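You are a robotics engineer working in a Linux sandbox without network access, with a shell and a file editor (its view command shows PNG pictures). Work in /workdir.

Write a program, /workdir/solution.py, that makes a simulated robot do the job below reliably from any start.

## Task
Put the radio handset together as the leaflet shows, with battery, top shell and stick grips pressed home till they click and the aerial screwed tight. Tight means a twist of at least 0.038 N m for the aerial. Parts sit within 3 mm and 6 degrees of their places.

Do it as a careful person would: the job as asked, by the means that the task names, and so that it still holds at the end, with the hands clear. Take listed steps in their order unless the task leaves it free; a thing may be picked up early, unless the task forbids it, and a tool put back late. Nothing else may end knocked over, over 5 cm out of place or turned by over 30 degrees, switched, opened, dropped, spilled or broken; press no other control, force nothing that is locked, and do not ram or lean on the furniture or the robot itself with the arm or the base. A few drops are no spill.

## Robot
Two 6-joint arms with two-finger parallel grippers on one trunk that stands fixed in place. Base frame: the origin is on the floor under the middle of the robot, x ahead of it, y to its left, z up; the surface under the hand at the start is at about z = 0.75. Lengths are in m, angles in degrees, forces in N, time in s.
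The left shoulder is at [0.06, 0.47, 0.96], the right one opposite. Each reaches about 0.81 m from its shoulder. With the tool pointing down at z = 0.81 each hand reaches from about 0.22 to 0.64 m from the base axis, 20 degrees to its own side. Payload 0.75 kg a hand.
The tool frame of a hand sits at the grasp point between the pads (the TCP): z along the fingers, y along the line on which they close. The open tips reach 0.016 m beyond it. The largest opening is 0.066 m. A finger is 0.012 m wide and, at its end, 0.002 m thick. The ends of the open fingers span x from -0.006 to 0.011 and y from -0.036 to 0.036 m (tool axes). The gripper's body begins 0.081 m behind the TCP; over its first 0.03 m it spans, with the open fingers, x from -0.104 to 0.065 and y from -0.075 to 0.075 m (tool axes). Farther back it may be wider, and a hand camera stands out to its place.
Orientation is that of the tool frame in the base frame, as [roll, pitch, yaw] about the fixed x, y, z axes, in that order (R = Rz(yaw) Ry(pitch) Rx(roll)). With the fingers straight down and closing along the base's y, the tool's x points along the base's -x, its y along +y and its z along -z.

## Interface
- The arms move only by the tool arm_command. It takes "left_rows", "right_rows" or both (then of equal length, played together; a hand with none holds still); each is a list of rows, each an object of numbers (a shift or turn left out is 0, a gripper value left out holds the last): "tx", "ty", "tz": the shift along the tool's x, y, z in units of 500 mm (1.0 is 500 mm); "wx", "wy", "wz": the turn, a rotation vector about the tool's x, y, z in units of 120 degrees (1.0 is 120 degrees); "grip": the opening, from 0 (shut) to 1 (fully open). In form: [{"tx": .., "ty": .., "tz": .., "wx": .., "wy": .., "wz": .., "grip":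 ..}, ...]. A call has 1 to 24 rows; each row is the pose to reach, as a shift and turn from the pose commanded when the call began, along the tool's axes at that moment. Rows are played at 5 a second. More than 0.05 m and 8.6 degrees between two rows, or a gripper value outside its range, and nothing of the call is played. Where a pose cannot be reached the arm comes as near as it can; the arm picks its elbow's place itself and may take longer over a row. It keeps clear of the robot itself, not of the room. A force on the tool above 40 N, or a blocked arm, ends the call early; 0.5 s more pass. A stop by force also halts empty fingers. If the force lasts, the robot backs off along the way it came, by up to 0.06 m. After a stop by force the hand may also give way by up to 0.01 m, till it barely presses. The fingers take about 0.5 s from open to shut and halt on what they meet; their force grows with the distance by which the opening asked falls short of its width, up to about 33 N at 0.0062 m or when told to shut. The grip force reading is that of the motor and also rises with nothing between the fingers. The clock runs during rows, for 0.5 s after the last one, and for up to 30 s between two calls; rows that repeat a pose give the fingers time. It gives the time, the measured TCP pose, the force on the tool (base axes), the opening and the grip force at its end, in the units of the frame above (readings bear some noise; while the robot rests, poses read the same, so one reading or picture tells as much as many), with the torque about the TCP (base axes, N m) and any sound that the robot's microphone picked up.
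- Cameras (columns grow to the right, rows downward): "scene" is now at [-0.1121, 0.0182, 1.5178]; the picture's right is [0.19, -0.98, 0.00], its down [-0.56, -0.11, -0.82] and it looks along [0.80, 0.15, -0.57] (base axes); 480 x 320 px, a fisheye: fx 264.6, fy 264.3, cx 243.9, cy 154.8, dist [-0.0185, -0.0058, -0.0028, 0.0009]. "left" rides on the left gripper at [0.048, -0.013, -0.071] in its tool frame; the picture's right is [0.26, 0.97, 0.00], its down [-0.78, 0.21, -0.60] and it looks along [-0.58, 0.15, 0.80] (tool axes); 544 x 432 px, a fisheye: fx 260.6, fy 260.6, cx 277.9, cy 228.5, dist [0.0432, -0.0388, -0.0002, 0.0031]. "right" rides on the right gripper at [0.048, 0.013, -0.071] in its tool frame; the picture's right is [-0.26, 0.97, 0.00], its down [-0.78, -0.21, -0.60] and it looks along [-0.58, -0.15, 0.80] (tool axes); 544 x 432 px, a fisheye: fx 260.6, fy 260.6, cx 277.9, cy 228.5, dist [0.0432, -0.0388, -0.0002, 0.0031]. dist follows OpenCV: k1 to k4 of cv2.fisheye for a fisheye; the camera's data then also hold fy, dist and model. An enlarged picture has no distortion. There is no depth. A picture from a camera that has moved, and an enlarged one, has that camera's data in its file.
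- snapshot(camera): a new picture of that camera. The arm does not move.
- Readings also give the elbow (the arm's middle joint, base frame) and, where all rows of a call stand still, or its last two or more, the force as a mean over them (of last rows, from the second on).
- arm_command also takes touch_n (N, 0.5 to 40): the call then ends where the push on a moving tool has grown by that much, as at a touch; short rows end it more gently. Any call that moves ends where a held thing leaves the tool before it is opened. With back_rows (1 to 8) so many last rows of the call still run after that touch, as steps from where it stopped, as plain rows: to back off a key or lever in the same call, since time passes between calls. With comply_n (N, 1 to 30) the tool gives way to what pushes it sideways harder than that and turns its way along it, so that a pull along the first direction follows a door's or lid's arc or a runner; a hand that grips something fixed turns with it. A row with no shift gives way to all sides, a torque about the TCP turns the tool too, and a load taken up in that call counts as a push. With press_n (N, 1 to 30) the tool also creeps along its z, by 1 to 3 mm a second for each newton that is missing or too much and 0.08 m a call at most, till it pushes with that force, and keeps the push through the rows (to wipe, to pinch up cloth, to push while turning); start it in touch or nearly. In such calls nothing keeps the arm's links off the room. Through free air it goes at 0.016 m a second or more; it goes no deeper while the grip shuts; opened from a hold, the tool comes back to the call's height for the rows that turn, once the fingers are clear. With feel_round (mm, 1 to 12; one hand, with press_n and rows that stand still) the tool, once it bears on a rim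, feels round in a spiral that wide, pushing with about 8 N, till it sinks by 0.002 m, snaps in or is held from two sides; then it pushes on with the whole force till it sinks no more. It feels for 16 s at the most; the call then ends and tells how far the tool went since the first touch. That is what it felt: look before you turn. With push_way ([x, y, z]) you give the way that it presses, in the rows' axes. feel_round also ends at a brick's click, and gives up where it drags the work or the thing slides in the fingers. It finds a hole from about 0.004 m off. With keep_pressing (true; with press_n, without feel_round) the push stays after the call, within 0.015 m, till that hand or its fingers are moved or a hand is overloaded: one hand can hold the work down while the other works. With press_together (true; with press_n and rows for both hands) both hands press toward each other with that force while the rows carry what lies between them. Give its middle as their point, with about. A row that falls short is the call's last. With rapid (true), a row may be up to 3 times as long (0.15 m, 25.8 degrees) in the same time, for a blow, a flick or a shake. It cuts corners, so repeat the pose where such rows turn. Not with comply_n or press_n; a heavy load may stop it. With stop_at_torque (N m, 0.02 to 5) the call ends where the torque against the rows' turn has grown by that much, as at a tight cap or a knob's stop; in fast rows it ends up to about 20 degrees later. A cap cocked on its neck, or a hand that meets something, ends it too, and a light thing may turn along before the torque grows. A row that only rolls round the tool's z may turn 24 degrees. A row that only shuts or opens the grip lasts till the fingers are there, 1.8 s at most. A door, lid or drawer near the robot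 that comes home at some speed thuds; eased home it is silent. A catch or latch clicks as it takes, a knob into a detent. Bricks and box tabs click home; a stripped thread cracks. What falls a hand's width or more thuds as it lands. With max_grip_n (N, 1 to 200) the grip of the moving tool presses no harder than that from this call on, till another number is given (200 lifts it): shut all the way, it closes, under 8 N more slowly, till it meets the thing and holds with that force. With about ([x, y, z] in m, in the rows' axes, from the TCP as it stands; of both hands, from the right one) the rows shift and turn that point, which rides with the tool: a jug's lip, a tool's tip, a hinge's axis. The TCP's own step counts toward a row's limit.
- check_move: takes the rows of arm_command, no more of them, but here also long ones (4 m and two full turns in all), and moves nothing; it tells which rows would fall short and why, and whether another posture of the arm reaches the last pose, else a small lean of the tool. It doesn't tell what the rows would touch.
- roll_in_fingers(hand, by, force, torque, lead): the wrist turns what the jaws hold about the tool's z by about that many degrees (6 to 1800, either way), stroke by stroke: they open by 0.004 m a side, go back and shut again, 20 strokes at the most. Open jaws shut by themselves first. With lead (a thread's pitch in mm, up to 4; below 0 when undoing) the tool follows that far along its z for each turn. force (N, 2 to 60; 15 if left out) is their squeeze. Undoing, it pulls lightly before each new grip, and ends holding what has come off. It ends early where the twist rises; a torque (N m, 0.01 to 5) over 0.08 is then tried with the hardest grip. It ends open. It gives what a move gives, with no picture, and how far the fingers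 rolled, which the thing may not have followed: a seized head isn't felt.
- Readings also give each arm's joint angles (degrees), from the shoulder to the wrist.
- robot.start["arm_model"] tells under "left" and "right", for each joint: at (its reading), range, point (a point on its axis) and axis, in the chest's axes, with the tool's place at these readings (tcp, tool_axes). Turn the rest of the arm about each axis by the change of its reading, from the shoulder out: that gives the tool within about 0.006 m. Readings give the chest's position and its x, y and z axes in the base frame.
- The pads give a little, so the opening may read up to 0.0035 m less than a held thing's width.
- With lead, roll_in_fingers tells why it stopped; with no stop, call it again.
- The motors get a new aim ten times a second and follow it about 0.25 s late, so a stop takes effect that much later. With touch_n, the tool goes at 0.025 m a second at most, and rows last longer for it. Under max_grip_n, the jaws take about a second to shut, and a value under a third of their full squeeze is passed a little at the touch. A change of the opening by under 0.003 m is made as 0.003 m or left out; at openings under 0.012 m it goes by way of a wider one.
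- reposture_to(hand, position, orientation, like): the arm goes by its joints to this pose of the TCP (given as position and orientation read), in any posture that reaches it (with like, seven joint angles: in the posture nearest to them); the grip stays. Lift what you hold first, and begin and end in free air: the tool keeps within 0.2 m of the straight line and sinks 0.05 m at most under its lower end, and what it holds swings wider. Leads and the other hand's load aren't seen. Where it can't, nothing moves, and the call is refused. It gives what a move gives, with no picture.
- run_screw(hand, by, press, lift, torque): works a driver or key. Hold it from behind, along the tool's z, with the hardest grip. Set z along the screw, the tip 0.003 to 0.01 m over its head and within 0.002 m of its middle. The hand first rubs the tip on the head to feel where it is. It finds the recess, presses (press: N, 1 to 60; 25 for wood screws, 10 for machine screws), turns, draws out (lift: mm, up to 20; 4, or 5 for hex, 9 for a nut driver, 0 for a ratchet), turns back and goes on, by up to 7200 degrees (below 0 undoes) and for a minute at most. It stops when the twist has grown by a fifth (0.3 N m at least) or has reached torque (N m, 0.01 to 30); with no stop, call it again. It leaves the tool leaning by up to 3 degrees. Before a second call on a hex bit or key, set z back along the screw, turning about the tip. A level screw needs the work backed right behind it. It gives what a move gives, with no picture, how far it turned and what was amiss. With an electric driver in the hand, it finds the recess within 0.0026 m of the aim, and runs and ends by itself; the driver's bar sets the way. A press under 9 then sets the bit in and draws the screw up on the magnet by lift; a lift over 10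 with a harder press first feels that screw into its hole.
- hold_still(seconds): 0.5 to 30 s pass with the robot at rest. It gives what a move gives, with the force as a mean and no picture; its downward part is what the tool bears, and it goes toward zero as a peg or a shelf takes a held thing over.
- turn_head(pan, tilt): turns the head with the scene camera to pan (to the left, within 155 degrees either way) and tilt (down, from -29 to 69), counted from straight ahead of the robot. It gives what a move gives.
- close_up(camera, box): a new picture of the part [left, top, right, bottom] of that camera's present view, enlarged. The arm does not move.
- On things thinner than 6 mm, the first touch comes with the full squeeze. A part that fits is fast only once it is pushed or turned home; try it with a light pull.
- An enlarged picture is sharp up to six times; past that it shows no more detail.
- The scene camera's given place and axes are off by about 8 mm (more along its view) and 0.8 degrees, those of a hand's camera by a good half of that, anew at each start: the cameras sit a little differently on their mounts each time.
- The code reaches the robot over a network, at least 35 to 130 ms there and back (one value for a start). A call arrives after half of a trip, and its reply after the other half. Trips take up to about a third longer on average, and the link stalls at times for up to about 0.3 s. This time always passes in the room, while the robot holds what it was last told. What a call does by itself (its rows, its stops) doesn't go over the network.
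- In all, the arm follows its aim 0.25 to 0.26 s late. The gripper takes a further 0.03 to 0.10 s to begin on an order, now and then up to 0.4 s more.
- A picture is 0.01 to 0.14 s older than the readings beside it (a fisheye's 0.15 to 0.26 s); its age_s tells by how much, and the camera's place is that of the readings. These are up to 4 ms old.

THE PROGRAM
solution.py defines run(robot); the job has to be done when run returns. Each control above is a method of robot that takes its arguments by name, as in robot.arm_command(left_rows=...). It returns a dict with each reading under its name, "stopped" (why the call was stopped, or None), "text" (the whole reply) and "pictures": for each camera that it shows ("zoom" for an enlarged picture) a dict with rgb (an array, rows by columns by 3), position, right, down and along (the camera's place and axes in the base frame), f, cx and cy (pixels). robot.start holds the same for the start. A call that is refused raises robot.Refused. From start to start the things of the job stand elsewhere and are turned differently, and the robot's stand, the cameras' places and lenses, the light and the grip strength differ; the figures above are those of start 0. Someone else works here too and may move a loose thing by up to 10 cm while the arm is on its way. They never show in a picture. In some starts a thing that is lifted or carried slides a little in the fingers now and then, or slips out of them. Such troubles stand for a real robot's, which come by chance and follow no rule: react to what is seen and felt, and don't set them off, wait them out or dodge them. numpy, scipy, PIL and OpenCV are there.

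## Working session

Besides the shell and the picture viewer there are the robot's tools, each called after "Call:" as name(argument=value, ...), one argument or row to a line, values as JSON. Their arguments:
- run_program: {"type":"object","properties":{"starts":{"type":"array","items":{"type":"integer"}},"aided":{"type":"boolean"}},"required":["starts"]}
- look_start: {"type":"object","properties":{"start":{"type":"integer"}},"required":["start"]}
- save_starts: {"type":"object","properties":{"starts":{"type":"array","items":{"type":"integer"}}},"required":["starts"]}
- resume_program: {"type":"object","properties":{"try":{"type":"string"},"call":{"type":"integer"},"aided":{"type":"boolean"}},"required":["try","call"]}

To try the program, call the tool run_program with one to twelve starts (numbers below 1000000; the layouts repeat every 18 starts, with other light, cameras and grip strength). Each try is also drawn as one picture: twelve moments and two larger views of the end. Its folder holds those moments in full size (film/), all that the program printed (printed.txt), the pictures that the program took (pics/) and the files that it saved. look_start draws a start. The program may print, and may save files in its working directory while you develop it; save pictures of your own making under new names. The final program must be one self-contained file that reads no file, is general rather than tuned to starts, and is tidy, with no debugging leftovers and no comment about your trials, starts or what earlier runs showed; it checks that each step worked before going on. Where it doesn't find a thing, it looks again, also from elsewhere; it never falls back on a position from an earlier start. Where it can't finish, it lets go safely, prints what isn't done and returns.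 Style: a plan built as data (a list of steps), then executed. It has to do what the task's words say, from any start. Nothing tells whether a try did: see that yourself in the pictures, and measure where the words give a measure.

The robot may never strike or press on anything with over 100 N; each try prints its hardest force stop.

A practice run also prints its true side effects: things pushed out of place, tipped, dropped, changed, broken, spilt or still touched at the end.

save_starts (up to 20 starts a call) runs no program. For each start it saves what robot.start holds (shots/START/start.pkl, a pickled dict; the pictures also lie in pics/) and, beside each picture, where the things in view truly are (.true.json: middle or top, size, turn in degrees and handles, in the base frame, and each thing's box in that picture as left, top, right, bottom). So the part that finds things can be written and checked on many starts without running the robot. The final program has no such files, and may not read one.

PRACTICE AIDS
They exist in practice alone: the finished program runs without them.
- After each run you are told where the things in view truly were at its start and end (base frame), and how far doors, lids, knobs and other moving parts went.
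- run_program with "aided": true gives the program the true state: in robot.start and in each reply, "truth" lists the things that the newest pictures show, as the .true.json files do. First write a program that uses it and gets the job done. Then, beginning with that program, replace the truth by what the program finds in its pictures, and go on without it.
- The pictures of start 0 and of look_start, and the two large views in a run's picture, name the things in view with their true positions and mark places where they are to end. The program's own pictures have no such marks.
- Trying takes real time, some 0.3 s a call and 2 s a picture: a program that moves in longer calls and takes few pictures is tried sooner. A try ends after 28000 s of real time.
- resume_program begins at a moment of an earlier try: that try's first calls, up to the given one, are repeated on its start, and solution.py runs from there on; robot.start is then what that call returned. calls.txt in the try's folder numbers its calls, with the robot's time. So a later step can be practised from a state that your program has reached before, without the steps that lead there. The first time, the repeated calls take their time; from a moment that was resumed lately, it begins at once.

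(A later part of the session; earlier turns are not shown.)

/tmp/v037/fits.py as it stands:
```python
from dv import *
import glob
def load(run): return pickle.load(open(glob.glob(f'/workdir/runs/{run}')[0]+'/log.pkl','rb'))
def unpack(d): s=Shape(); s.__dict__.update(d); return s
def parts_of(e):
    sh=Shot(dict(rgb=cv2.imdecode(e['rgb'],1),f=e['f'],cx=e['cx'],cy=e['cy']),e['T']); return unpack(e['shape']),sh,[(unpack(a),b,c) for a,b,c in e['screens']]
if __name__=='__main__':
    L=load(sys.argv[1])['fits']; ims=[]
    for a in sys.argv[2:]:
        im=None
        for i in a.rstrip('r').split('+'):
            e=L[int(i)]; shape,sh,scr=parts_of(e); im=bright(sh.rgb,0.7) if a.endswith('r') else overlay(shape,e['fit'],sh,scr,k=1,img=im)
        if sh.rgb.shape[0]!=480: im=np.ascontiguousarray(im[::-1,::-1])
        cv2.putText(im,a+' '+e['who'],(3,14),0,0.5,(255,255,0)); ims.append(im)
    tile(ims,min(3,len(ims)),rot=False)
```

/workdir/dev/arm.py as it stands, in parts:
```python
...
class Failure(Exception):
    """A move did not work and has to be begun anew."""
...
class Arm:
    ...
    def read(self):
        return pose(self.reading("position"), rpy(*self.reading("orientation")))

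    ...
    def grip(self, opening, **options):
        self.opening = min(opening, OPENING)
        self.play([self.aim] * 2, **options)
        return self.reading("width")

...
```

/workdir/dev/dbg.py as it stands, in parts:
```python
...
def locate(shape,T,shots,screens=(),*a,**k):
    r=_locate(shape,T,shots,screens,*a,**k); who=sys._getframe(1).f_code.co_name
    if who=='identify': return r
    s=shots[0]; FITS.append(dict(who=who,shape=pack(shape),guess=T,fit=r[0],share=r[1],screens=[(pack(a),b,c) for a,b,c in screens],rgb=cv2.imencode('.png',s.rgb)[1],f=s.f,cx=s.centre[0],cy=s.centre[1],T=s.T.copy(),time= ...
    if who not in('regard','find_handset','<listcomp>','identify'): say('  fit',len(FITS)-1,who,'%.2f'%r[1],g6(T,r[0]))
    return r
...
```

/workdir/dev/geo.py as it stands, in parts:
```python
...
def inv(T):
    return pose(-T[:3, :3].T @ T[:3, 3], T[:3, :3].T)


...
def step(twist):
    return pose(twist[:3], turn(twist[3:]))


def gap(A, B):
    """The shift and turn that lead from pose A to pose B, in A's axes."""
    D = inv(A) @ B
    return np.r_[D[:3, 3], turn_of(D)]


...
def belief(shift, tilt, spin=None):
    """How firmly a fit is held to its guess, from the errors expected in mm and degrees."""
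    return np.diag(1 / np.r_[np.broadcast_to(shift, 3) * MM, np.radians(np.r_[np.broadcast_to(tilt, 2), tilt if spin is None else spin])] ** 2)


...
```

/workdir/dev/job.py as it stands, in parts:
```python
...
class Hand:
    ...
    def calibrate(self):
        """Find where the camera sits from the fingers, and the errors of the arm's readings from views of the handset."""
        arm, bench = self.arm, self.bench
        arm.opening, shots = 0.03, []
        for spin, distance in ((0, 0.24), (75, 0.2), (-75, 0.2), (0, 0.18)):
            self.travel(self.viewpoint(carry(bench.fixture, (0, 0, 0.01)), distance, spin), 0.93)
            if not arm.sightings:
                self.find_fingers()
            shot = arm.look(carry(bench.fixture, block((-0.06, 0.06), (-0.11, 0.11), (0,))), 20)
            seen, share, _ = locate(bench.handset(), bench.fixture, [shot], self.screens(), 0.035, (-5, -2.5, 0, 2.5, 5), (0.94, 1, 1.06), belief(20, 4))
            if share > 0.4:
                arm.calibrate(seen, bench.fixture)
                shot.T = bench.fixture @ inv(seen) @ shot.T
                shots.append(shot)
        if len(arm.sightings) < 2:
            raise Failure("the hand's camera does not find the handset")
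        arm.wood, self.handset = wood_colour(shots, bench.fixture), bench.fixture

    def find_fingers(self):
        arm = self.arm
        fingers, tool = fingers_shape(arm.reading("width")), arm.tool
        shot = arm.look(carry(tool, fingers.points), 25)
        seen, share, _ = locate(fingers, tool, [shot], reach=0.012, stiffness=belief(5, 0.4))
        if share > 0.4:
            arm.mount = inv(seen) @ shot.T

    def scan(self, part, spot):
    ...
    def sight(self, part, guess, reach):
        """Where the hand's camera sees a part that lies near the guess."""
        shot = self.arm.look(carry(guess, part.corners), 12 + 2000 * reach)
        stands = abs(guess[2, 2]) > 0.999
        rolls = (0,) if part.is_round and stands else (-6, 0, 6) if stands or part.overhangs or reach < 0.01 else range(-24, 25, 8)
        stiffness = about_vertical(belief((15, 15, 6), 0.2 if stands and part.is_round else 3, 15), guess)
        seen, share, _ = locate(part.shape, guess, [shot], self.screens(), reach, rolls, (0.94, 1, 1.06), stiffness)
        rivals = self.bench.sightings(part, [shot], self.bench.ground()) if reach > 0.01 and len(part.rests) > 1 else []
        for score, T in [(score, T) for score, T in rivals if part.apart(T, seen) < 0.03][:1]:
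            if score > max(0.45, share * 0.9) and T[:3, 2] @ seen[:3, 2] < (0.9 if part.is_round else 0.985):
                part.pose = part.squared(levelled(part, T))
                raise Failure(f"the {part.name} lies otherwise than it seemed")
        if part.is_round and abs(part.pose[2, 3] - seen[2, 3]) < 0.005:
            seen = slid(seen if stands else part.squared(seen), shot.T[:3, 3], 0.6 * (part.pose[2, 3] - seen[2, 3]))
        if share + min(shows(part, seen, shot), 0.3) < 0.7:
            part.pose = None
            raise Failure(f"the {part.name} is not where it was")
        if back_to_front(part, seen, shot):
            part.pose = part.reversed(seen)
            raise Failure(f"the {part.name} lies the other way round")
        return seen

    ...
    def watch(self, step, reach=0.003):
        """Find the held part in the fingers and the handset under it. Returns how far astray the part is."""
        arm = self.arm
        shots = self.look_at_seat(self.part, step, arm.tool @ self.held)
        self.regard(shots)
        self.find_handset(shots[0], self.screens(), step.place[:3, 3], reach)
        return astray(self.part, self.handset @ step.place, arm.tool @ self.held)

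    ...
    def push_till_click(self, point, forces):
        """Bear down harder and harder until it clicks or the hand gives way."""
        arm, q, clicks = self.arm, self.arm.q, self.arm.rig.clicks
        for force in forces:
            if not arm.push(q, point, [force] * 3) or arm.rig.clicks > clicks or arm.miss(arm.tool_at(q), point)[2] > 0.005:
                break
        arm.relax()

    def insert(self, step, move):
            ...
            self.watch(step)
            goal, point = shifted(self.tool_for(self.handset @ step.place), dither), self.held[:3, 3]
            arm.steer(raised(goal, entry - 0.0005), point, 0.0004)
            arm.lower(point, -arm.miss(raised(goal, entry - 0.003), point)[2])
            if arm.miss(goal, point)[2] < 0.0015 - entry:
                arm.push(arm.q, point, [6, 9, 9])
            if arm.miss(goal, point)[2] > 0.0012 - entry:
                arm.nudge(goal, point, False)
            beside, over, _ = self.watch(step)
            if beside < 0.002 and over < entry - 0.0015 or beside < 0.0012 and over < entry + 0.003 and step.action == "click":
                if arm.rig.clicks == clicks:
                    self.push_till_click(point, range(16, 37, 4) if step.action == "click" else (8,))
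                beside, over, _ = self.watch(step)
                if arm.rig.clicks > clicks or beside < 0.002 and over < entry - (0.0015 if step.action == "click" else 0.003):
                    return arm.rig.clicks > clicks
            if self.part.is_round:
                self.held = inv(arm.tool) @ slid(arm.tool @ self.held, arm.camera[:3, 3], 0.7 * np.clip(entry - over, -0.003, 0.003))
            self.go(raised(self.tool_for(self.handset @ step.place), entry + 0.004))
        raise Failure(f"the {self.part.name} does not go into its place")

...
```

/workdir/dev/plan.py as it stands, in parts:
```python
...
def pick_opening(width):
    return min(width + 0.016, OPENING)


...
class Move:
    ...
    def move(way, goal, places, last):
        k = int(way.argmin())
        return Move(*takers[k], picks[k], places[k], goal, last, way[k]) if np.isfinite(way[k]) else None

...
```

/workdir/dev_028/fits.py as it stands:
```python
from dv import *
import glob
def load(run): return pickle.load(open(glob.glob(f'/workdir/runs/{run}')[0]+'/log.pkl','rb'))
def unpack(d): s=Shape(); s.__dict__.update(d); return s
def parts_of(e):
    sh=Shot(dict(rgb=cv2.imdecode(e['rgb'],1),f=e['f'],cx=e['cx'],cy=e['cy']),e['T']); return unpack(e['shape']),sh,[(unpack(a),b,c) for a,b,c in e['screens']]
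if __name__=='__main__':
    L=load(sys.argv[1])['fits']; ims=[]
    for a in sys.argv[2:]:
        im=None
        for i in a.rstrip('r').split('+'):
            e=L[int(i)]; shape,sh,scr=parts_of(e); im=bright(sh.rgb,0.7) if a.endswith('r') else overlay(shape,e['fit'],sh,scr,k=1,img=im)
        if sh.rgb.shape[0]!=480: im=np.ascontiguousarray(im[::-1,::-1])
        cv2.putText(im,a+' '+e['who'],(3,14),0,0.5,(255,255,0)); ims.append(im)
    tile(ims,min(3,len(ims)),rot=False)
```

```bash
cd /workdir/dev; python3 - <<'E'
s=open('job.py').read()
def rep(a,b):
    global s
    assert s.count(a)==1,a
    s=s.replace(a,b)
rep('''            if not arm.sightings:
                self.find_fingers()
            shot =''','''            if not arm.sightings and not self.find_fingers():
                continue
            shot =''')
rep('''            raise Failure("the hand's camera does not find the handset")
        arm.wood''','''            raise Failure("the hand's camera does not find its fingers and the handset")
        arm.wood''')
rep('''    def find_fingers(self):
        arm = self.arm''','''    def find_fingers(self):
        """Find where the camera sits on the hand. Returns whether the fingers were seen well enough for that."""
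        arm = self.arm''')
rep('''reach=0.012, stiffness=belief(5, 0.4))
        if share > 0.4:
            arm.mount = inv(seen) @ shot.T
''','''reach=0.018, ranges=np.linspace(0.6, 1.4, 21), stiffness=belief(8, 0.4), keep=6)
        if share > 0.72:
            arm.mount = inv(seen) @ shot.T
        return share > 0.72
''')
rep('''            part.pose = None
            arm.grip(pick_opening(move.width))
''','''            part.pose = None
            arm.barred.append(arm.q)
            arm.grip(pick_opening(move.width))
''')
rep('''            beside, over, _ = self.watch(step)
            if beside < 0.002 and over < entry - 0.0015 or beside < 0.0012 and over < entry + 0.003 and step.action == "click":
                if arm.rig.clicks == clicks:
                    self.push_till_click(point, range(16, 37, 4) if step.action == "click" else (8,))
                beside, over, _ = self.watch(step)
                if arm.rig.clicks > clicks or beside < 0.002 and over < entry - (0.0015 if step.action == "click" else 0.003):
                    return arm.rig.clicks > clicks
''','''            beside, over, _ = self.watch(step)
            guided = beside < 0.002 and over < entry - 0.0015
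            if guided or beside < 0.0012 and over < entry + 0.003 and step.action == "click":
                if arm.rig.clicks == clicks:
                    self.push_till_click(point, (8,) if step.action == "lay" else (16, 20) if self.part.is_round and not guided else range(16, 37, 4))
                beside, over, angle = self.watch(step)
                if arm.rig.clicks > clicks or beside < 0.002 and over < entry - (0.0015 if step.action == "click" else 0.003) and angle < 20:
                    return arm.rig.clicks > clicks
''')
open('job.py','w').write(s)
E
cat > t61.py <<'E'
from fits import *
import time
rng=np.random.default_rng(1)
E=pickle.load(open('/tmp/fingers.pkl','rb')); v=[]; t=time.time()
for n,e in E:
    shape,sh,scr=parts_of(e)
    kw=dict(reach=0.018,ranges=np.linspace(0.6,1.4,21),stiffness=belief(8,0.4),keep=6)
    ref=locate(shape,e['guess'],[sh],**kw)
    if e['share']>0.8 and np.linalg.norm(gap(e['fit'],ref[0])[:3])>0.0005: print('differs',n,gap(e['fit'],ref[0])*1e3,ref[1],e['share'])
    for k in range(3):
        d=np.r_[rng.normal(size=3)*[0.0045,0.0045,0.010],rng.normal(size=3)*0.008]
        r=locate(shape,sh.T@step(d)@inv(sh.T)@ref[0],[sh],**kw); v.append((r[1],np.linalg.norm(gap(ref[0],r[0])[:3])*1e3,d[2]*1e3))
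v=np.array(v); bad=v[:,1]>1
print(len(v),'bad',bad.sum(),v[~bad,0].min(),v[bad],(time.time()-t)/len(v))
E
python3 t61.py; ./b dbg.py
```

```text
291 bad 0 0.8660255899335634 [] 0.32106343413546323
```

Call:
run_program(
  starts=[511,512,515,516,517,518,519,520,522,523,524,525],
  aided=false,
)

```text
start 511: the simulator could not run this start; take another

start 512: the program ran to its end; ended at 837 s after 411 calls; force stops 0; side effects: none; picture: runs/041_start512/film.png
truly, at the start (base frame, m): circuit board middle [0.4, 0.12, 0.786], turned -90.0 degrees; lamp button middle [0.446, 0.043, 0.773], turned -18.0 degrees; block battery middle [0.266, -0.08, 0.773], turned 76.0 degrees; top shell middle [0.43, -0.239, 0.771], turned 69.0 degrees; stick grip middle [0.25, 0.003, 0.773], turned -144.0 degrees; stick grip middle [0.288, -0.34, 0.759], turned -44.0 degrees; aerial middle [0.325, -0.272, 0.822], turned -90.0 degrees; lower shell middle [0.365, -0.05, 0.781], turned -90.0 degrees; handset job board middle [0.355, -0.05, 0.761], turned -90.0 degrees; plush flower middle [0.592, -0.249, 0.768]; artificial plant middle [0.583, -0.116, 0.781], turned -129.0 degrees; radio handset leaflet middle [0.61, 0.341, 0.883], turned -86.0 degrees; striped plush pig middle [0.684, -0.251, 0.776]
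truly, at the end (base frame, m): circuit board middle [0.365, -0.071, 0.789], turned -90.0 degrees; lamp button middle [0.365, -0.071, 0.788], turned -33.0 degrees; block battery middle [0.365, -0.001, 0.776], turned -91.0 degrees; top shell middle [0.365, -0.05, 0.785], turned -91.0 degrees; stick grip middle [0.365, -0.048, 0.805], turned -158.0 degrees; stick grip middle [0.365, -0.094, 0.805], turned -14.0 degrees; aerial middle [0.365, -0.119, 0.851], turned -91.0 degrees
truly, parts that move: drive stick turns from 0 (shut) to 25 (open) degrees: -0 at the start, -0 to -0 on the way, -0 at the end; light button slides from 0 (shut) to 3 (open) mm: -0 at the start, -0 to -0 on the way, -0 at the end; front wheels turns from 0 (shut) to 360 (open) degrees: 0 at the start, 0 to 0 on the way, 0 at the end
click second stick grip: the second stick grip is not where it was
The handset is put together.

start 515: the simulator could not run this start; take another

start 516: the program ran to its end; ended at 782 s after 386 calls; force stops 0; side effects: none; picture: runs/041_start516/film.png
truly, at the start (base frame, m): circuit board middle [0.45, 0.12, 0.786], turned -90.0 degrees; lamp button middle [0.309, -0.021, 0.773], turned 132.0 degrees; block battery middle [0.354, 0.141, 0.773], turned 14.0 degrees; top shell middle [0.47, -0.29, 0.771], turned -96.0 degrees; stick grip middle [0.305, 0.152, 0.773], turned 79.0 degrees; stick grip middle [0.394, -0.318, 0.759], turned 100.0 degrees; aerial middle [0.375, -0.272, 0.822], turned -90.0 degrees; lower shell middle [0.415, -0.05, 0.781], turned -90.0 degrees; handset job board middle [0.405, -0.05, 0.761], turned -90.0 degrees; radio handset leaflet middle [0.675, 0.318, 0.883], turned -90.0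 degrees; artificial plant middle [0.633, -0.116, 0.781], turned -129.0 degrees; plush flower middle [0.642, -0.249, 0.768]
truly, at the end (base frame, m): circuit board middle [0.415, -0.07, 0.789], turned -90.0 degrees; lamp button middle [0.415, -0.07, 0.788], turned 118.0 degrees; block battery middle [0.415, -0.001, 0.776], turned -91.0 degrees; top shell middle [0.415, -0.05, 0.785], turned -90.0 degrees; stick grip middle [0.415, -0.047, 0.805], turned 132.0 degrees; stick grip middle [0.415, -0.093, 0.805], turned 162.0 degrees; aerial middle [0.415, -0.119, 0.851], turned -78.0 degrees
truly, parts that move: light button slides from 0 (shut) to 3 (open) mm: -0 at the start, -0 to -0 on the way, -0 at the end; drive stick turns from 0 (shut) to 25 (open) degrees: -0 at the start, -0 to -0 on the way, -0 at the end; front wheels turns from 0 (shut) to 360 (open) degrees: 0 at the start, 0 to 0 on the way, 0 at the end; rear wheels turns from 0 (shut) to 360 (open) degrees: 0 at the start, 0 to 0 on the way, 0 at the end
The handset is put together.

start 517: the simulator could not run this start; take another

start 518: the simulator could not run this start; take another

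start 519: the program ran to its end; ended at 841 s after 416 calls; force stops 0; side effects: none; picture: runs/041_start519/film.png
truly, at the start (base frame, m): circuit board middle [0.5, 0.12, 0.786], turned -90.0 degrees; lamp button middle [0.415, 0.045, 0.773], turned 18.0 degrees; block battery middle [0.421, 0.105, 0.773], turned -117.0 degrees; top shell middle [0.548, -0.329, 0.764], turned 42.0 degrees; stick grip middle [0.404, -0.124, 0.773], turned -158.0 degrees; stick grip middle [0.336, 0.082, 0.773], turned 62.0 degrees; aerial middle [0.425, -0.272, 0.822], turned -90.0 degrees; lower shell middle [0.465, -0.05, 0.781], turned -90.0 degrees; handset job board middle [0.455, -0.05, 0.761], turned -90.0 degrees; plush flower middle [0.692, -0.249, 0.768]; artificial plant middle [0.683, -0.116, 0.781], turned -129.0 degrees
truly, at the end (base frame, m): circuit board middle [0.465, -0.071, 0.789], turned -90.0 degrees; lamp button middle [0.464, -0.071, 0.788], turned 4.0 degrees; block battery middle [0.465, -0.001, 0.776], turned -90.0 degrees; top shell middle [0.465, -0.05, 0.785], turned -90.0 degrees; stick grip middle [0.465, -0.048, 0.805], turned -154.0 degrees; stick grip middle [0.464, -0.094, 0.805], turned 48.0 degrees; aerial middle [0.465, -0.119, 0.851], turned -76.0 degrees
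truly, parts that move: drive stick turns from 0 (shut) to 25 (open) degrees: -0 at the start, -0 to -0 on the way, -0 at the end; light button slides from 0 (shut) to 3 (open) mm: -0 at the start, -0 to -0 on the way, -0 at the end; front wheels turns from 0 (shut) to 360 (open) degrees: 0 at the start, 0 to 0 on the way, 0 at the end; rear wheels turns from 0 (shut) to 360 (open) degrees: 0 at the start, 0 to 0 on the way, 0 at the end
The handset is put together.

start 520: the program ran to its end; ended at 805 s after 418 calls; force stops 0; side effects: none; picture: runs/041_start520/film.png
truly, at the start (base frame, m): circuit board middle [0.4, 0.22, 0.786], turned -90.0 degrees; lamp button middle [0.375, -0.056, 0.773], turned -157.0 degrees; block battery middle [0.466, 0.26, 0.773], turned 24.0 degrees; top shell middle [0.43, -0.122, 0.771], turned -90.0 degrees; stick grip middle [0.39, -0.251, 0.759], turned -169.0 degrees; stick grip middle [0.495, -0.196, 0.759], turned 25.0 degrees; aerial middle [0.325, -0.172, 0.822], turned -90.0 degrees; lower shell middle [0.365, 0.05, 0.781], turned -90.0 degrees; handset job board middle [0.355, 0.05, 0.761], turned -90.0 degrees; artificial plant middle [0.583, -0.016, 0.781], turned -129.0 degrees; plush flower middle [0.592, -0.149, 0.768]; striped plush pig middle [0.684, -0.151, 0.776]
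truly, at the end (base frame, m): circuit board middle [0.365, 0.029, 0.789], turned -90.0 degrees; lamp button middle [0.366, 0.029, 0.788], turned -171.0 degrees; block battery middle [0.365, 0.099, 0.776], turned -90.0 degrees; top shell middle [0.365, 0.05, 0.785], turned -90.0 degrees; stick grip middle [0.365, 0.006, 0.805], turned 161.0 degrees; stick grip middle [0.366, 0.052, 0.805], turned 92.0 degrees; aerial middle [0.365, -0.019, 0.851], turned -74.0 degrees; radio handset leaflet middle [0.613, 0.453, 0.883], turned -88.0 degrees
truly, parts that move: drive stick turns from 0 (shut) to 25 (open) degrees: -0 at the start, -0 to -0 on the way, -0 at the end; front wheels turns from 0 (shut) to 360 (open) degrees: 0 at the start, 0 to 0 on the way, 0 at the end; rear wheels turns from 0 (shut) to 360 (open) degrees: 0 at the start, 0 to 0 on the way, 0 at the end
The handset is put together.

start 522: the program ran to its end; ended at 824 s after 397 calls; force stops 0; side effects: none; picture: runs/041_start522/film.png
truly, at the start (base frame, m): circuit board middle [0.4, 0.27, 0.786], turned -90.0 degrees; lamp button middle [0.435, 0.037, 0.773], turned -41.0 degrees; block battery middle [0.47, 0.216, 0.773], turned 151.0 degrees; top shell middle [0.279, 0.073, 0.771], turned -97.0 degrees; stick grip middle [0.365, -0.207, 0.759], turned -38.0 degrees; stick grip middle [0.25, -0.073, 0.773], turned 30.0 degrees; aerial middle [0.325, -0.122, 0.822], turned -90.0 degrees; lower shell middle [0.365, 0.1, 0.781], turned -90.0 degrees; handset job board middle [0.355, 0.1, 0.761], turned -90.0 degrees; plush flower middle [0.592, -0.099, 0.768]; artificial plant middle [0.583, 0.034, 0.781], turned -129.0 degrees; striped plush pig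 middle [0.684, -0.101, 0.776]; drive stick middle [0.712, -0.154, 0.787], turned to -0.0 degrees (shut 0.0, open 25.0); radio handset leaflet middle [0.638, 0.502, 0.883], turned -89.0 degrees
truly, at the end (base frame, m): circuit board middle [0.365, 0.079, 0.789], turned -90.0 degrees; lamp button middle [0.365, 0.079, 0.788], turned -41.0 degrees; block battery middle [0.365, 0.149, 0.776], turned -90.0 degrees; top shell middle [0.365, 0.1, 0.785], turned -90.0 degrees; stick grip middle [0.365, 0.056, 0.805], turned -144.0 degrees; stick grip middle [0.365, 0.102, 0.805], turned 59.0 degrees; aerial middle [0.365, 0.031, 0.851], turned -136.0 degrees
truly, parts that move: drive stick turns from 0 (shut) to 25 (open) degrees: -0 at the start, -0 to -0 on the way, -0 at the end; light button slides from 0 (shut) to 3 (open) mm: -0 at the start, -0 to -0 on the way, -0 at the end; front wheels turns from 0 (shut) to 360 (open) degrees: 0 at the start, 0 to 0 on the way, 0 at the end; rear wheels turns from 0 (shut) to 360 (open) degrees: 0 at the start, 0 to 0 on the way, 0 at the end
The handset is put together.

start 523: the simulator could not run this start; take another

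start 524: the program ran to its end; ended at 951 s after 441 calls; force stops 0; side effects: none; picture: runs/041_start524/film.png
truly, at the start (base frame, m): circuit board middle [0.4, 0.17, 0.786], turned -90.0 degrees; lamp button middle [0.417, 0.019, 0.773], turned -4.0 degrees; block battery middle [0.438, 0.092, 0.773], turned -86.0 degrees; top shell middle [0.478, -0.252, 0.767], turned 93.0 degrees; stick grip middle [0.414, -0.056, 0.773], turned 177.0 degrees; stick grip middle [0.449, -0.055, 0.773], turned -173.0 degrees; aerial middle [0.325, -0.222, 0.822], turned -90.0 degrees; lower shell middle [0.365, 0.0, 0.781], turned -90.0 degrees; handset job board middle [0.355, 0.0, 0.761], turned -90.0 degrees; artificial plant middle [0.583, -0.066, 0.781], turned -129.0 degrees; plush flower middle [0.592, -0.199, 0.768]; striped plush pig middle [0.684, -0.201, 0.776]
truly, at the end (base frame, m): circuit board middle [0.365, -0.02, 0.789], turned -90.0 degrees; lamp button middle [0.365, -0.02, 0.788], turned -50.0 degrees; block battery middle [0.365, 0.049, 0.776], turned -91.0 degrees; top shell middle [0.365, 0.0, 0.785], turned -90.0 degrees; stick grip middle [0.365, -0.043, 0.805], turned -137.0 degrees; stick grip middle [0.365, 0.003, 0.805], turned -157.0 degrees; aerial middle [0.365, -0.069, 0.851], turned -74.0 degrees; radio handset leaflet middle [0.602, 0.387, 0.883], turned -91.0 degrees
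truly, parts that move: drive stick turns from 0 (shut) to 25 (open) degrees: -0 at the start, -0 to -0 on the way, -0 at the end; front wheels turns from 0 (shut) to 360 (open) degrees: 0 at the start, 0 to 0 on the way, 0 at the end; rear wheels turns from 0 (shut) to 360 (open) degrees: 0 at the start, 0 to 0 on the way, 0 at the end
click battery: the battery is not where it was
The handset is put together.

start 525: the simulator could not run this start; take another
```

```bash
cd /workdir/runs; ls -d 041*; for s in 511 515 517 518 523 525; do ls -la 041_start$s 2>&1 | head -12; done; df -h /workdir /tmp | cat; free -m; du -sh /workdir/runs
```

```text
041_start511
041_start512
041_start515
041_start516
041_start517
041_start518
041_start519
041_start520
041_start522
041_start523
041_start524
041_start525
total 188
drwxr-xr-x   4 agent agent   4096 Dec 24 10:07 .
drwxr-xr-x 123 agent agent   4096 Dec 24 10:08 ..
drwxr-xr-x   2 agent agent  20480 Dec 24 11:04 .link
-rw-r--r--   1 agent agent  35422 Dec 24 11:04 log.txt
drwxr-xr-x   2 agent agent  12288 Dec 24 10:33 pics
-rw-r--r--   1 agent agent     67 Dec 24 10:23 printed.txt
-rw-r--r--   1 agent agent 101534 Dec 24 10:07 solution.py
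total 192
drwxr-xr-x   4 agent agent   4096 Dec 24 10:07 .
drwxr-xr-x 123 agent agent   4096 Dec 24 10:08 ..
drwxr-xr-x   2 agent agent  20480 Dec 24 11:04 .link
-rw-r--r--   1 agent agent  38996 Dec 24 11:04 log.txt
drwxr-xr-x   2 agent agent  12288 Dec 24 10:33 pics
-rw-r--r--   1 agent agent    212 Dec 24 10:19 printed.txt
-rw-r--r--   1 agent agent 101534 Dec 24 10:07 solution.py
total 184
drwxr-xr-x   4 agent agent   4096 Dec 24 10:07 .
drwxr-xr-x 123 agent agent   4096 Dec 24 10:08 ..
drwxr-xr-x   2 agent agent  20480 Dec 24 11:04 .link
-rw-r--r--   1 agent agent  37317 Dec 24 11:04 log.txt
drwxr-xr-x   2 agent agent  12288 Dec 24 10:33 pics
-rw-r--r--   1 agent agent      0 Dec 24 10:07 printed.txt
-rw-r--r--   1 agent agent 101534 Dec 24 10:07 solution.py
total 180
drwxr-xr-x   4 agent agent   4096 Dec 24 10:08 .
drwxr-xr-x 123 agent agent   4096 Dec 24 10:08 ..
drwxr-xr-x   2 agent agent  20480 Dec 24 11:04 .link
-rw-r--r--   1 agent agent  35530 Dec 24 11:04 log.txt
drwxr-xr-x   2 agent agent  12288 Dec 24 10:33 pics
-rw-r--r--   1 agent agent      0 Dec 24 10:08 printed.txt
-rw-r--r--   1 agent agent 101534 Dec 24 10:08 solution.py
total 184
drwxr-xr-x   4 agent agent   4096 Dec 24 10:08 .
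drwxr-xr-x 123 agent agent   4096 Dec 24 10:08 ..
drwxr-xr-x   2 agent agent  20480 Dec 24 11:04 .link
-rw-r--r--   1 agent agent  33166 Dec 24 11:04 log.txt
drwxr-xr-x   2 agent agent  12288 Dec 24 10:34 pics
-rw-r--r--   1 agent agent      0 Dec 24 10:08 printed.txt
-rw-r--r--   1 agent agent 101534 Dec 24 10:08 solution.py
total 184
drwxr-xr-x   4 agent agent   4096 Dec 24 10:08 .
drwxr-xr-x 123 agent agent   4096 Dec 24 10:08 ..
drwxr-xr-x   2 agent agent  20480 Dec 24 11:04 .link
-rw-r--r--   1 agent agent  33609 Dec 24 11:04 log.txt
drwxr-xr-x   2 agent agent  12288 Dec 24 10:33 pics
-rw-r--r--   1 agent agent     53 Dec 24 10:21 printed.txt
-rw-r--r--   1 agent agent 101534 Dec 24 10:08 solution.py
Filesystem      Size  Used Avail Use% Mounted on
/dev/vda        252G  9.9G   72G  13% /
/dev/vda        252G  9.9G   72G  13% /
               total        used        free      shared  buff/cache   available
Mem:            3984         380        3430          13         415        3604
Swap:              0           0           0
8.2G	/workdir/runs
```

```bash
cd /workdir/runs; for s in 511 515 517 518 523 525; do echo "## $s"; cat 041_start$s/printed.txt; grep -v '      J' 041_start$s/log.txt | tail -14 | cut -c1-200; ls -la --time-style=full-iso 041_start$s/pics | tail -2; done; for s in 512 516 519 520 522 524; do ls -la --time-style=full-iso 041_start$s/log.txt; done
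```

```text
## 511
click second stick grip: the second stick grip is not where it was
 690.5   fit 155 find_bead 0.82 [-0.1 -0.3 -0.2  0.   0.  -0. ]
 690.5   bead [  1.  -70.7 140.6] off [ 0.3  0.7 -3.7]
 693.1     lower 3.7 short 0.4
 695.7   grip 0.0 -> 5.3  32.8 N
 698.2     spun to 59 w 5.3 [2.1 2.2 0.7]
 700.2   fit 156 find_bead 0.58 [-0.4  0.  -0.2  0.  -0.   0. ]
 702.5   fit 157 find_bead 0.80 [-0.5 -0.3 -0.1  0.  -0.   0. ]
 702.5   bead [  0.5 -70.8 140.2] off [-2.5 -0.1 -2.4]
 704.8     lower 2.4 short 0.1
 707.4   grip 0.0 -> 5.6  33.3 N
 710.0     spun to 59 w 5.3 [-4.9 -7.5 -0.6]
 712.0   fit 158 find_bead 0.62 [ 0.2  0.   0.1  0.  -0.   0. ]
 714.2   fit 159 find_bead 0.75 [-0.3  0.4  0.3  0.   0.  -0. ]
 714.2   bead [  0.3 -70.7 141. ] off [-0.4  0.1 -1.4]
-rw-r--r-- 1 agent agent    202 1970-01-01 00:00:00.000000000 +0000 412_zoom.json
-rw-r--r-- 1 agent agent 330535 1970-01-01 00:00:00.000000000 +0000 412_zoom.png
## 515
click top shell: the arm was stopped on its way (stopped in row 18 (right hand): the force on the tool passed its limit at 40 N (the readings are from after the stop); the commanded pose is now the measured one)
 708.3   lean 13 [ -47.8   45.    49.8    2.5   74.1 -119.7]
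 711.1   fit 152 find_bead 0.53 [-0.3 -0.7  0.5 -0.  -0.   0. ]
 714.5   fit 153 find_bead 0.43 [-0.2  0.1  0.  -0.  -0.   0. ]
 714.5   bead [  0.3 -70.3 145.4] off [ 0.6 -2.   5.4]
 717.0     lower -5.4 short -4.8
 720.4     lower -4.4 short -3.2
 721.6   grip 0.0 -> 5.8  32.6 N
 726.3     spun to 120 w 5.9 [-1.4  0.6 -0.1]
 728.3   fit 154 find_bead 0.71 [ 0.3  0.6 -0.4 -0.  -0.   0. ]
 731.6   fit 155 find_bead 0.71 [-0.1  0.  -0.  -0.  -0.   0. ]
 731.6   bead [  0.4 -69.9 144.5] off [1.  0.4 1.6]
 736.0   grip 0.0 -> 5.8  33.2 N
 740.6     spun to 120 w 5.8 [-8.8  8.1  0.7]
 743.0   fit 156 find_bead 0.77 [ 0. -0. -0. -0. -0. -0.]
-rw-r--r-- 1 agent agent    200 1970-01-01 00:00:00.000000000 +0000 407_zoom.json
-rw-r--r-- 1 agent agent 336198 1970-01-01 00:00:00.000000000 +0000 407_zoom.png
## 517
 718.5   fit 157 find_bead 0.67 [ 0.   0.4 -0.1  0.  -0.  -0. ]
 721.0   fit 158 find_bead 0.75 [-0.1  0.3  0.2  0.  -0.  -0. ]
 721.0   bead [ -1.  -70.  142.3] off [-1.  -0.4 -1.8]
 729.9   grip 0.0 -> 5.3  33.1 N
 732.5     spun to 59 w 5.3 [ 3.5  3.7 -0.2]
 734.9   fit 159 find_bead 0.70 [ 0.4  0.5  0.1  0.  -0.   0. ]
 737.4   fit 160 find_bead 0.75 [ 0.2 -0.  -0.   0.  -0.   0. ]
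 737.4   bead [ -0.6 -69.7 142. ] off [-0.4 -0.4 -2.7]
 739.7     lower 2.7 short 0.1
 740.9   grip 0.0 -> 5.3  33.4 N
 743.5     spun to 59 w 5.3 [-3.8 -4.5  0.2]
 745.9   fit 161 find_bead 0.67 [ 0.2  0.4  0.   0.  -0.   0. ]
 748.2   fit 162 find_bead 0.74 [ 0.1  0.6  0.3  0.  -0.   0. ]
 748.2   bead [ -0.5 -69.2 142.4] off [-0.7 -0.6 -0.8]
-rw-r--r-- 1 agent agent    203 1970-01-01 00:00:00.000000000 +0000 429_zoom.json
-rw-r--r-- 1 agent agent 384168 1970-01-01 00:00:00.000000000 +0000 429_zoom.png
## 518
 590.3   watch 134 0.80 0.77 find [ -0.7  -0.7   2.1  -0.    1.1 149.6] in hand [ 7.  -0.3 26. ]
 596.6   fit 137 check 0.84 [ 0.  -0.   0.4  0.6  0.4 -0. ]
 596.6   CHECK 0.0 0.4 0.7 handset 0.71
 596.6 ===== lay aerial cpu 181
 606.4  MOVE right True 0.3 lean 10 10
 611.8   fit 138 sight 0.76 [ 2.3  0.8 -0.5  0.1  0.2  0. ]
 614.7   fit 139 sight 0.81 [-0.7 -0.7  0.  -0.1  0.1  0. ]
 617.7   fit 140 sight 0.79 [ 3.1  1.1 -6.4  0.   0.1  0. ]
 621.8     n [-0.5 -1.1 -1.1]
 623.4     n [ 0.5  0.  -0.9]
 624.6   grip 0.0 -> 2.4  32.7 N
 631.6   watch 142 0.54 0.69 find [  0.1  -1.8  21.7  -1.3  -2.7 149.8] in hand [ 6.2 -0.8 45.1]
 636.6   watch 145 0.81 0.70 find [ -0.6  -0.3  11.7  -0.2   0.2 149.9] in hand [ 6.2 -0.8 45.1]
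 641.6   watch 148 0.80 0.69 find [ -0.1   1.8   9.3  -0.1  -0.6 149.9] in hand [ 6.2 -0.8 45.1]
-rw-r--r-- 1 agent agent    197 1970-01-01 00:00:00.000000000 +0000 361_zoom.json
-rw-r--r-- 1 agent agent 353739 1970-01-01 00:00:00.000000000 +0000 361_zoom.png
## 523
 635.8   watch 134 0.87 0.76 find [  0.1   0.1  -0.3   0.1   0.4 135.1] in hand [-0.  -0.2 47.3]
 640.5     push 8 True [ 0.5 -0.2 -1.1] F [2.2 3.2 5.5]
 641.5   watch 137 0.86 0.77 find [  0.4   0.2  -1.1  -0.    0.3 135.1] in hand [-0.1 -0.2 47.3]
 649.7   fit 140 check 0.82 [-0.   0.   1.3  0.   0.1  0. ]
 649.7   CHECK 0.1 1.3 0.1 handset 0.66
 649.7 ===== screw aerial cpu 201
 649.7  >> straddle right
 662.3   fit 141 find_bead 0.70 [ 0.2 -0.3  0.2 -0.   0.  -0. ]
 665.7   fit 142 find_bead 0.83 [-0.3 -0.1  0.2 -0.   0.   0. ]
 665.7   bead [  0.1 -69.1 145.4] off [  0.9  -0.4 -20.2]
 668.5   lean 0 [  52.8   30.9   72.     1.    75.6 -119.6]
 671.4   fit 143 find_bead 0.73 [ 0.5  0.3 -0.1  0.  -0.   0. ]
 674.9   fit 144 find_bead 0.83 [-0.   0.2  0.1 -0.   0.   0. ]
 674.9   bead [  0.4 -68.8 145.6] off [ 0.5  0.4 -2. ]
-rw-r--r-- 1 agent agent    203 1970-01-01 00:00:00.000000000 +0000 355_zoom.json
-rw-r--r-- 1 agent agent 406683 1970-01-01 00:00:00.000000000 +0000 355_zoom.png
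## 525
click top shell: the top shell is held too awkwardly
 629.3 ===== screw aerial cpu 197
 638.0  >> straddle left
 648.9   fit 144 find_bead 0.78 [-0.5  0.3  0.2 -0.  -0.   0. ]
 652.2   fit 145 find_bead 0.71 [-0.3 -0.2 -0.1 -0.  -0.  -0. ]
 652.2   bead [ -0.4 -69.  144.4] off [ -0.1  -0.4 -15.5]
 654.8   lean 0 [ -54.7   39.8   57.1   -1.1   84.1 -119.6]
 657.6   fit 146 find_bead 0.82 [-0.2  0.7 -0.1  0.   0.  -0. ]
 660.9   fit 147 find_bead 0.68 [ 0.3 -0.   0.  -0.  -0.  -0. ]
 660.9   bead [ -0.4 -68.5 144.2] off [-0.1 -0.   0.4]
 663.0   grip 0.0 -> 5.2  31.7 N
 667.7     spun to 120 w 5.5 [-5.2  6.9 -1.4]
 669.7   fit 148 find_bead 0.72 [ 0.3 -0.1 -0.2 -0.  -0.   0. ]
 673.0   fit 149 find_bead 0.69 [ 0.6 -0.2 -0.1 -0.  -0.  -0. ]
 673.0   bead [  0.2 -68.7 144.2] off [ 0.6 -0.8  0.2]
-rw-r--r-- 1 agent agent    199 1970-01-01 00:00:00.000000000 +0000 364_zoom.json
-rw-r--r-- 1 agent agent 369328 1970-01-01 00:00:00.000000000 +0000 364_zoom.png
-rw-r--r-- 1 agent agent 40432 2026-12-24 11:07:03.813445974 +0000 041_start512/log.txt
-rw-r--r-- 1 agent agent 37524 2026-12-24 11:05:39.486976470 +0000 041_start516/log.txt
-rw-r--r-- 1 agent agent 42367 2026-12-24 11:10:02.935939904 +0000 041_start519/log.txt
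-rw-r--r-- 1 agent agent 43033 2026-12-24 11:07:48.191709127 +0000 041_start520/log.txt
-rw-r--r-- 1 agent agent 38533 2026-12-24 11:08:30.279533231 +0000 041_start522/log.txt
-rw-r--r-- 1 agent agent 44898 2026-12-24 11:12:31.465938460 +0000 041_start524/log.txt
```

```bash
cd /workdir/runs; for s in 515 525; do echo "## $s"; grep -v '^ *[0-9.]* *[nd] \[' 041_start$s/log.txt | grep -v '      J' | grep -B12 -A14 FAILURE | cut -c1-220; done; grep -B8 FAILURE 041_start515/log.txt | cut -c1-220; grep find 041_start515/log.txt | head -12 | cut -c1-160
```

```text
## 515
 292.4     lower 9.1 short 1.1
 294.2   watch 52 0.63 0.62 find [  0.5   0.8   2.6   0.5  -0.1 149.8] in hand [ 9.6 -0.1 23.3]
 297.8     push 8 True [-0.4 -0.5 -0.7] F [5.6 6.6 4.8]
 298.8   watch 55 0.63 0.62 find [  0.5   0.8   2.7   0.2  -0.2 149.9] in hand [ 9.6 -0.2 23.3]
 304.7   fit 58 check 0.64 [-0.   0.   0.8  0.9 -0.9 -0. ]
 304.7   CHECK 0.1 0.8 1.3 handset 0.68
 304.7 ===== click top shell cpu 101
 314.5  MOVE right True 6.1 lean 35 35
 324.5   fit 59 sight 0.92 [ 0.8 -1.1 -0.6  0.1 -0.   0.1]
 327.0   fit 60 sight 0.89 [-0.3  1.2  1.   0.4  0.1  0. ]
 332.6   grip 0.0 -> 53.3  33.3 N
 345.1   TEXT arm_command stopped in row 18 (right hand): the force on the tool passed its limit at 40 N (the readings are from after the stop); the commanded pose is now the measured one
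 345.1   FAILURE the arm was stopped on its way (stopped in row 18 (right hand): the force on the tool passed its limit at 40 N (the readings are from after the stop); the commanded pose is now the measured one) @ follow
 347.1  >> put_aside right
 347.1  >> set_down right
 356.6     lower 12.9 short 4.9
 368.3 ===== review top shell cpu 104
 368.3  find top shell (array([-92.7,  48.1,   0.7]), array([ 0. , -0. ,  0.5]))
 368.3  >> inspect left
 379.1   fit 63 check 0.75 [ 0.5 -0.3 -0.5  0.1 -0.5  0.1]
 379.1   CHECK 0.6 -0.5 0.5 handset 0.57
 379.1  >> inspect left
 383.9   fit 65 check 0.61 [ 0.   0.1  0.7 -0.9 -1.1  0. ]
 383.9   CHECK 0.1 0.7 1.4 handset 0.67
 383.9 ===== click top shell cpu 113
 391.1  MOVE left True 0.1 lean 0 0
 398.0   fit 66 sight 0.97 [ 0.6  1.  -1.   0.3  0.  -0.5]
## 525
 263.7  >> calibrate right
 269.9   fit 54 find_fingers 0.90 [ 0.9 -7.2  2.4  0.2 -0.5  0.4]
 269.9   fit 55 calibrate 0.71 [ 1.2  6.6  1.2  1.6  1.8 -1. ]
 278.7   fit 56 calibrate 0.71 [ 0.9  0.9  0.9  0.  -1.2 -0.4]
 290.2   fit 57 calibrate 0.71 [ 2.   0.8 -0.1  0.4  0.  -0. ]
 299.1   fit 58 calibrate 0.70 [ 0.2 -0.6  0.1  0.1 -0.1  0.1]
 299.1  MOVE right True 4.8 lean 24 30
 309.8   fit 59 sight 0.95 [-2.5  1.3  1.5 -0.2 -0.4 -0.2]
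 312.1   fit 60 sight 0.95 [ 0.3  0.2 -0.1  0.1 -0.1  0. ]
 315.9   grip 0.0 -> 53.2  32.1 N
 328.4   watch 61 0.90 0.70 find [45.4 -0.8 39.5 -0.4 -0.7  1.1] in hand [27.9 -0.5  8.1]
 333.7   watch 63 0.90 0.00 find [-0.5  0.6 31.8  0.4  0.   0.3] in hand [27.9 -0.4  8.1]
 333.7   FAILURE the top shell is held too awkwardly @ tool_for insert bring
 336.5  >> put_aside right
 336.5  >> set_down right
 344.3     lower 7.4 short 2.7
 355.3 ===== review top shell cpu 117
 355.3  find top shell (array([-88.6,  -1. ,   0.2]), array([ 0. , -0. ,  0.1]))
 355.3  >> inspect left
 364.5   fit 67 check 0.75 [-0.3  0.4 -0.  -0.4  0.5  0.1]
 364.5   CHECK 0.5 -0.0 0.6 handset 0.59
 364.5  >> inspect left
 368.9   fit 69 check 0.61 [-0.1 -0.1  0.4 -0.3 -1.6  0. ]
 368.9   CHECK 0.2 0.4 1.6 handset 0.65
 368.9 ===== click top shell cpu 124
 375.8  MOVE left True 0.0 lean 0 0
 383.1   fit 70 sight 0.97 [ 0.5  1.1 -1.3  0.   0.1  0. ]
 327.0   fit 60 sight 0.89 [-0.3  1.2  1.   0.4  0.1  0. ]
 329.8       J r plan [ -0.5  47.1 -13.6  -0.9 -23.2  -4. ] err [ 0.3 -3.3  1.6  1.3  2.7 -2.9] b [ -0.9 -20.8  -2.5   1.2  -2.5  -2.8] f [ 3.2 15.4  5.6  1.9  1.9  4.2] 1
 331.4       J r plan [ 0.   2.3  0.  -2.  -4.1  3.1] err [ 0.5  2.8 -6.  -2.1  2.7 -0.5] b [ -1.1 -21.5   1.    1.8  -3.1  -2.6] f [ 3.2 15.4  5.6  2.   1.9  4.3] 1
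 331.4     n [-0.6 -0.1  0.1]
 332.6   grip 0.0 -> 53.3  33.3 N
 335.0       J r plan [  0.2 -71.2   4.5   3.9  65.3  14.1] err [ -0.3  -0.7  16.9   1.5 -17.1  -0.5] b [ -0.9 -22.8  -2.7   1.5   0.6  -2.6] f [ 3.2 16.8  5.3  2.   2.7  4.2] 1
 345.1   TEXT arm_command stopped in row 18 (right hand): the force on the tool passed its limit at 40 N (the readings are from after the stop); the commanded pose is now the measured one
 345.1       J r plan [ 257.9  250.5 -608.3  251.6 -630.6 1909. ] err [   0.9 -116.4  179.4   12.8  -77.7  -41.7] b [ -0.9 -22.8  -2.7   1.5   0.6  -2.6] f [ 3.2 16.8  5.3  2.   2.7  4.2] 1
 345.1   FAILURE the arm was stopped on its way (stopped in row 18 (right hand): the force on the tool passed its limit at 40 N (the readings are from after the stop); the commanded pose is now the measured one) @ follow
  12.1   fit 0 find_fixture 0.83 [  9.2  -1.8 -13.5  -0.1   0.8   0.2]
  12.1   fit 1 find_fixture 0.70 [ 0.8 -0.7 -2.5 -0.6 -0.2 -0.3]
  12.1  find battery (array([111.1, 206.3,   0.4]), array([  0. ,  -0. , -75.6]))
  12.1  find circuit board (array([ 36.1, 170.7,   6.9]), array([ 0. , -0. , -0.1]))
  12.1  find lamp button (array([  85.1, -194.3,    0.1]), array([0., 0., 0.]))
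  12.1  find top shell (array([ -42.4, -318.2,  -13.4]), array([ 0. , -0. , 98.3]))
  12.1  find first stick grip (array([ 68.1, -63.4,   0.4]), array([-0.,  0., -0.]))
  12.1  find second stick grip (array([-126.1,  179. ,    0.2]), array([ 0., -0., -0.]))
  12.1  find aerial (array([ -39.9, -222.4,    0.3]), array([ 0., -0.,  0.]))
  57.6   fit 2 find_fingers 0.88 [-1.9  5.6  2.   0.1 -0.3  0.3]
 109.5   watch 9 0.81 0.61 find [-1.4 -0.7 25.  -2.7  2.6  1.1] in hand [ 3.2 -0.1 22.1]
 112.9   watch 11 0.72 0.59 find [ 1.3 -0.6 11.1  0.4 -2.  -1.1] in hand [ 3.  -0.3 22.2]
```

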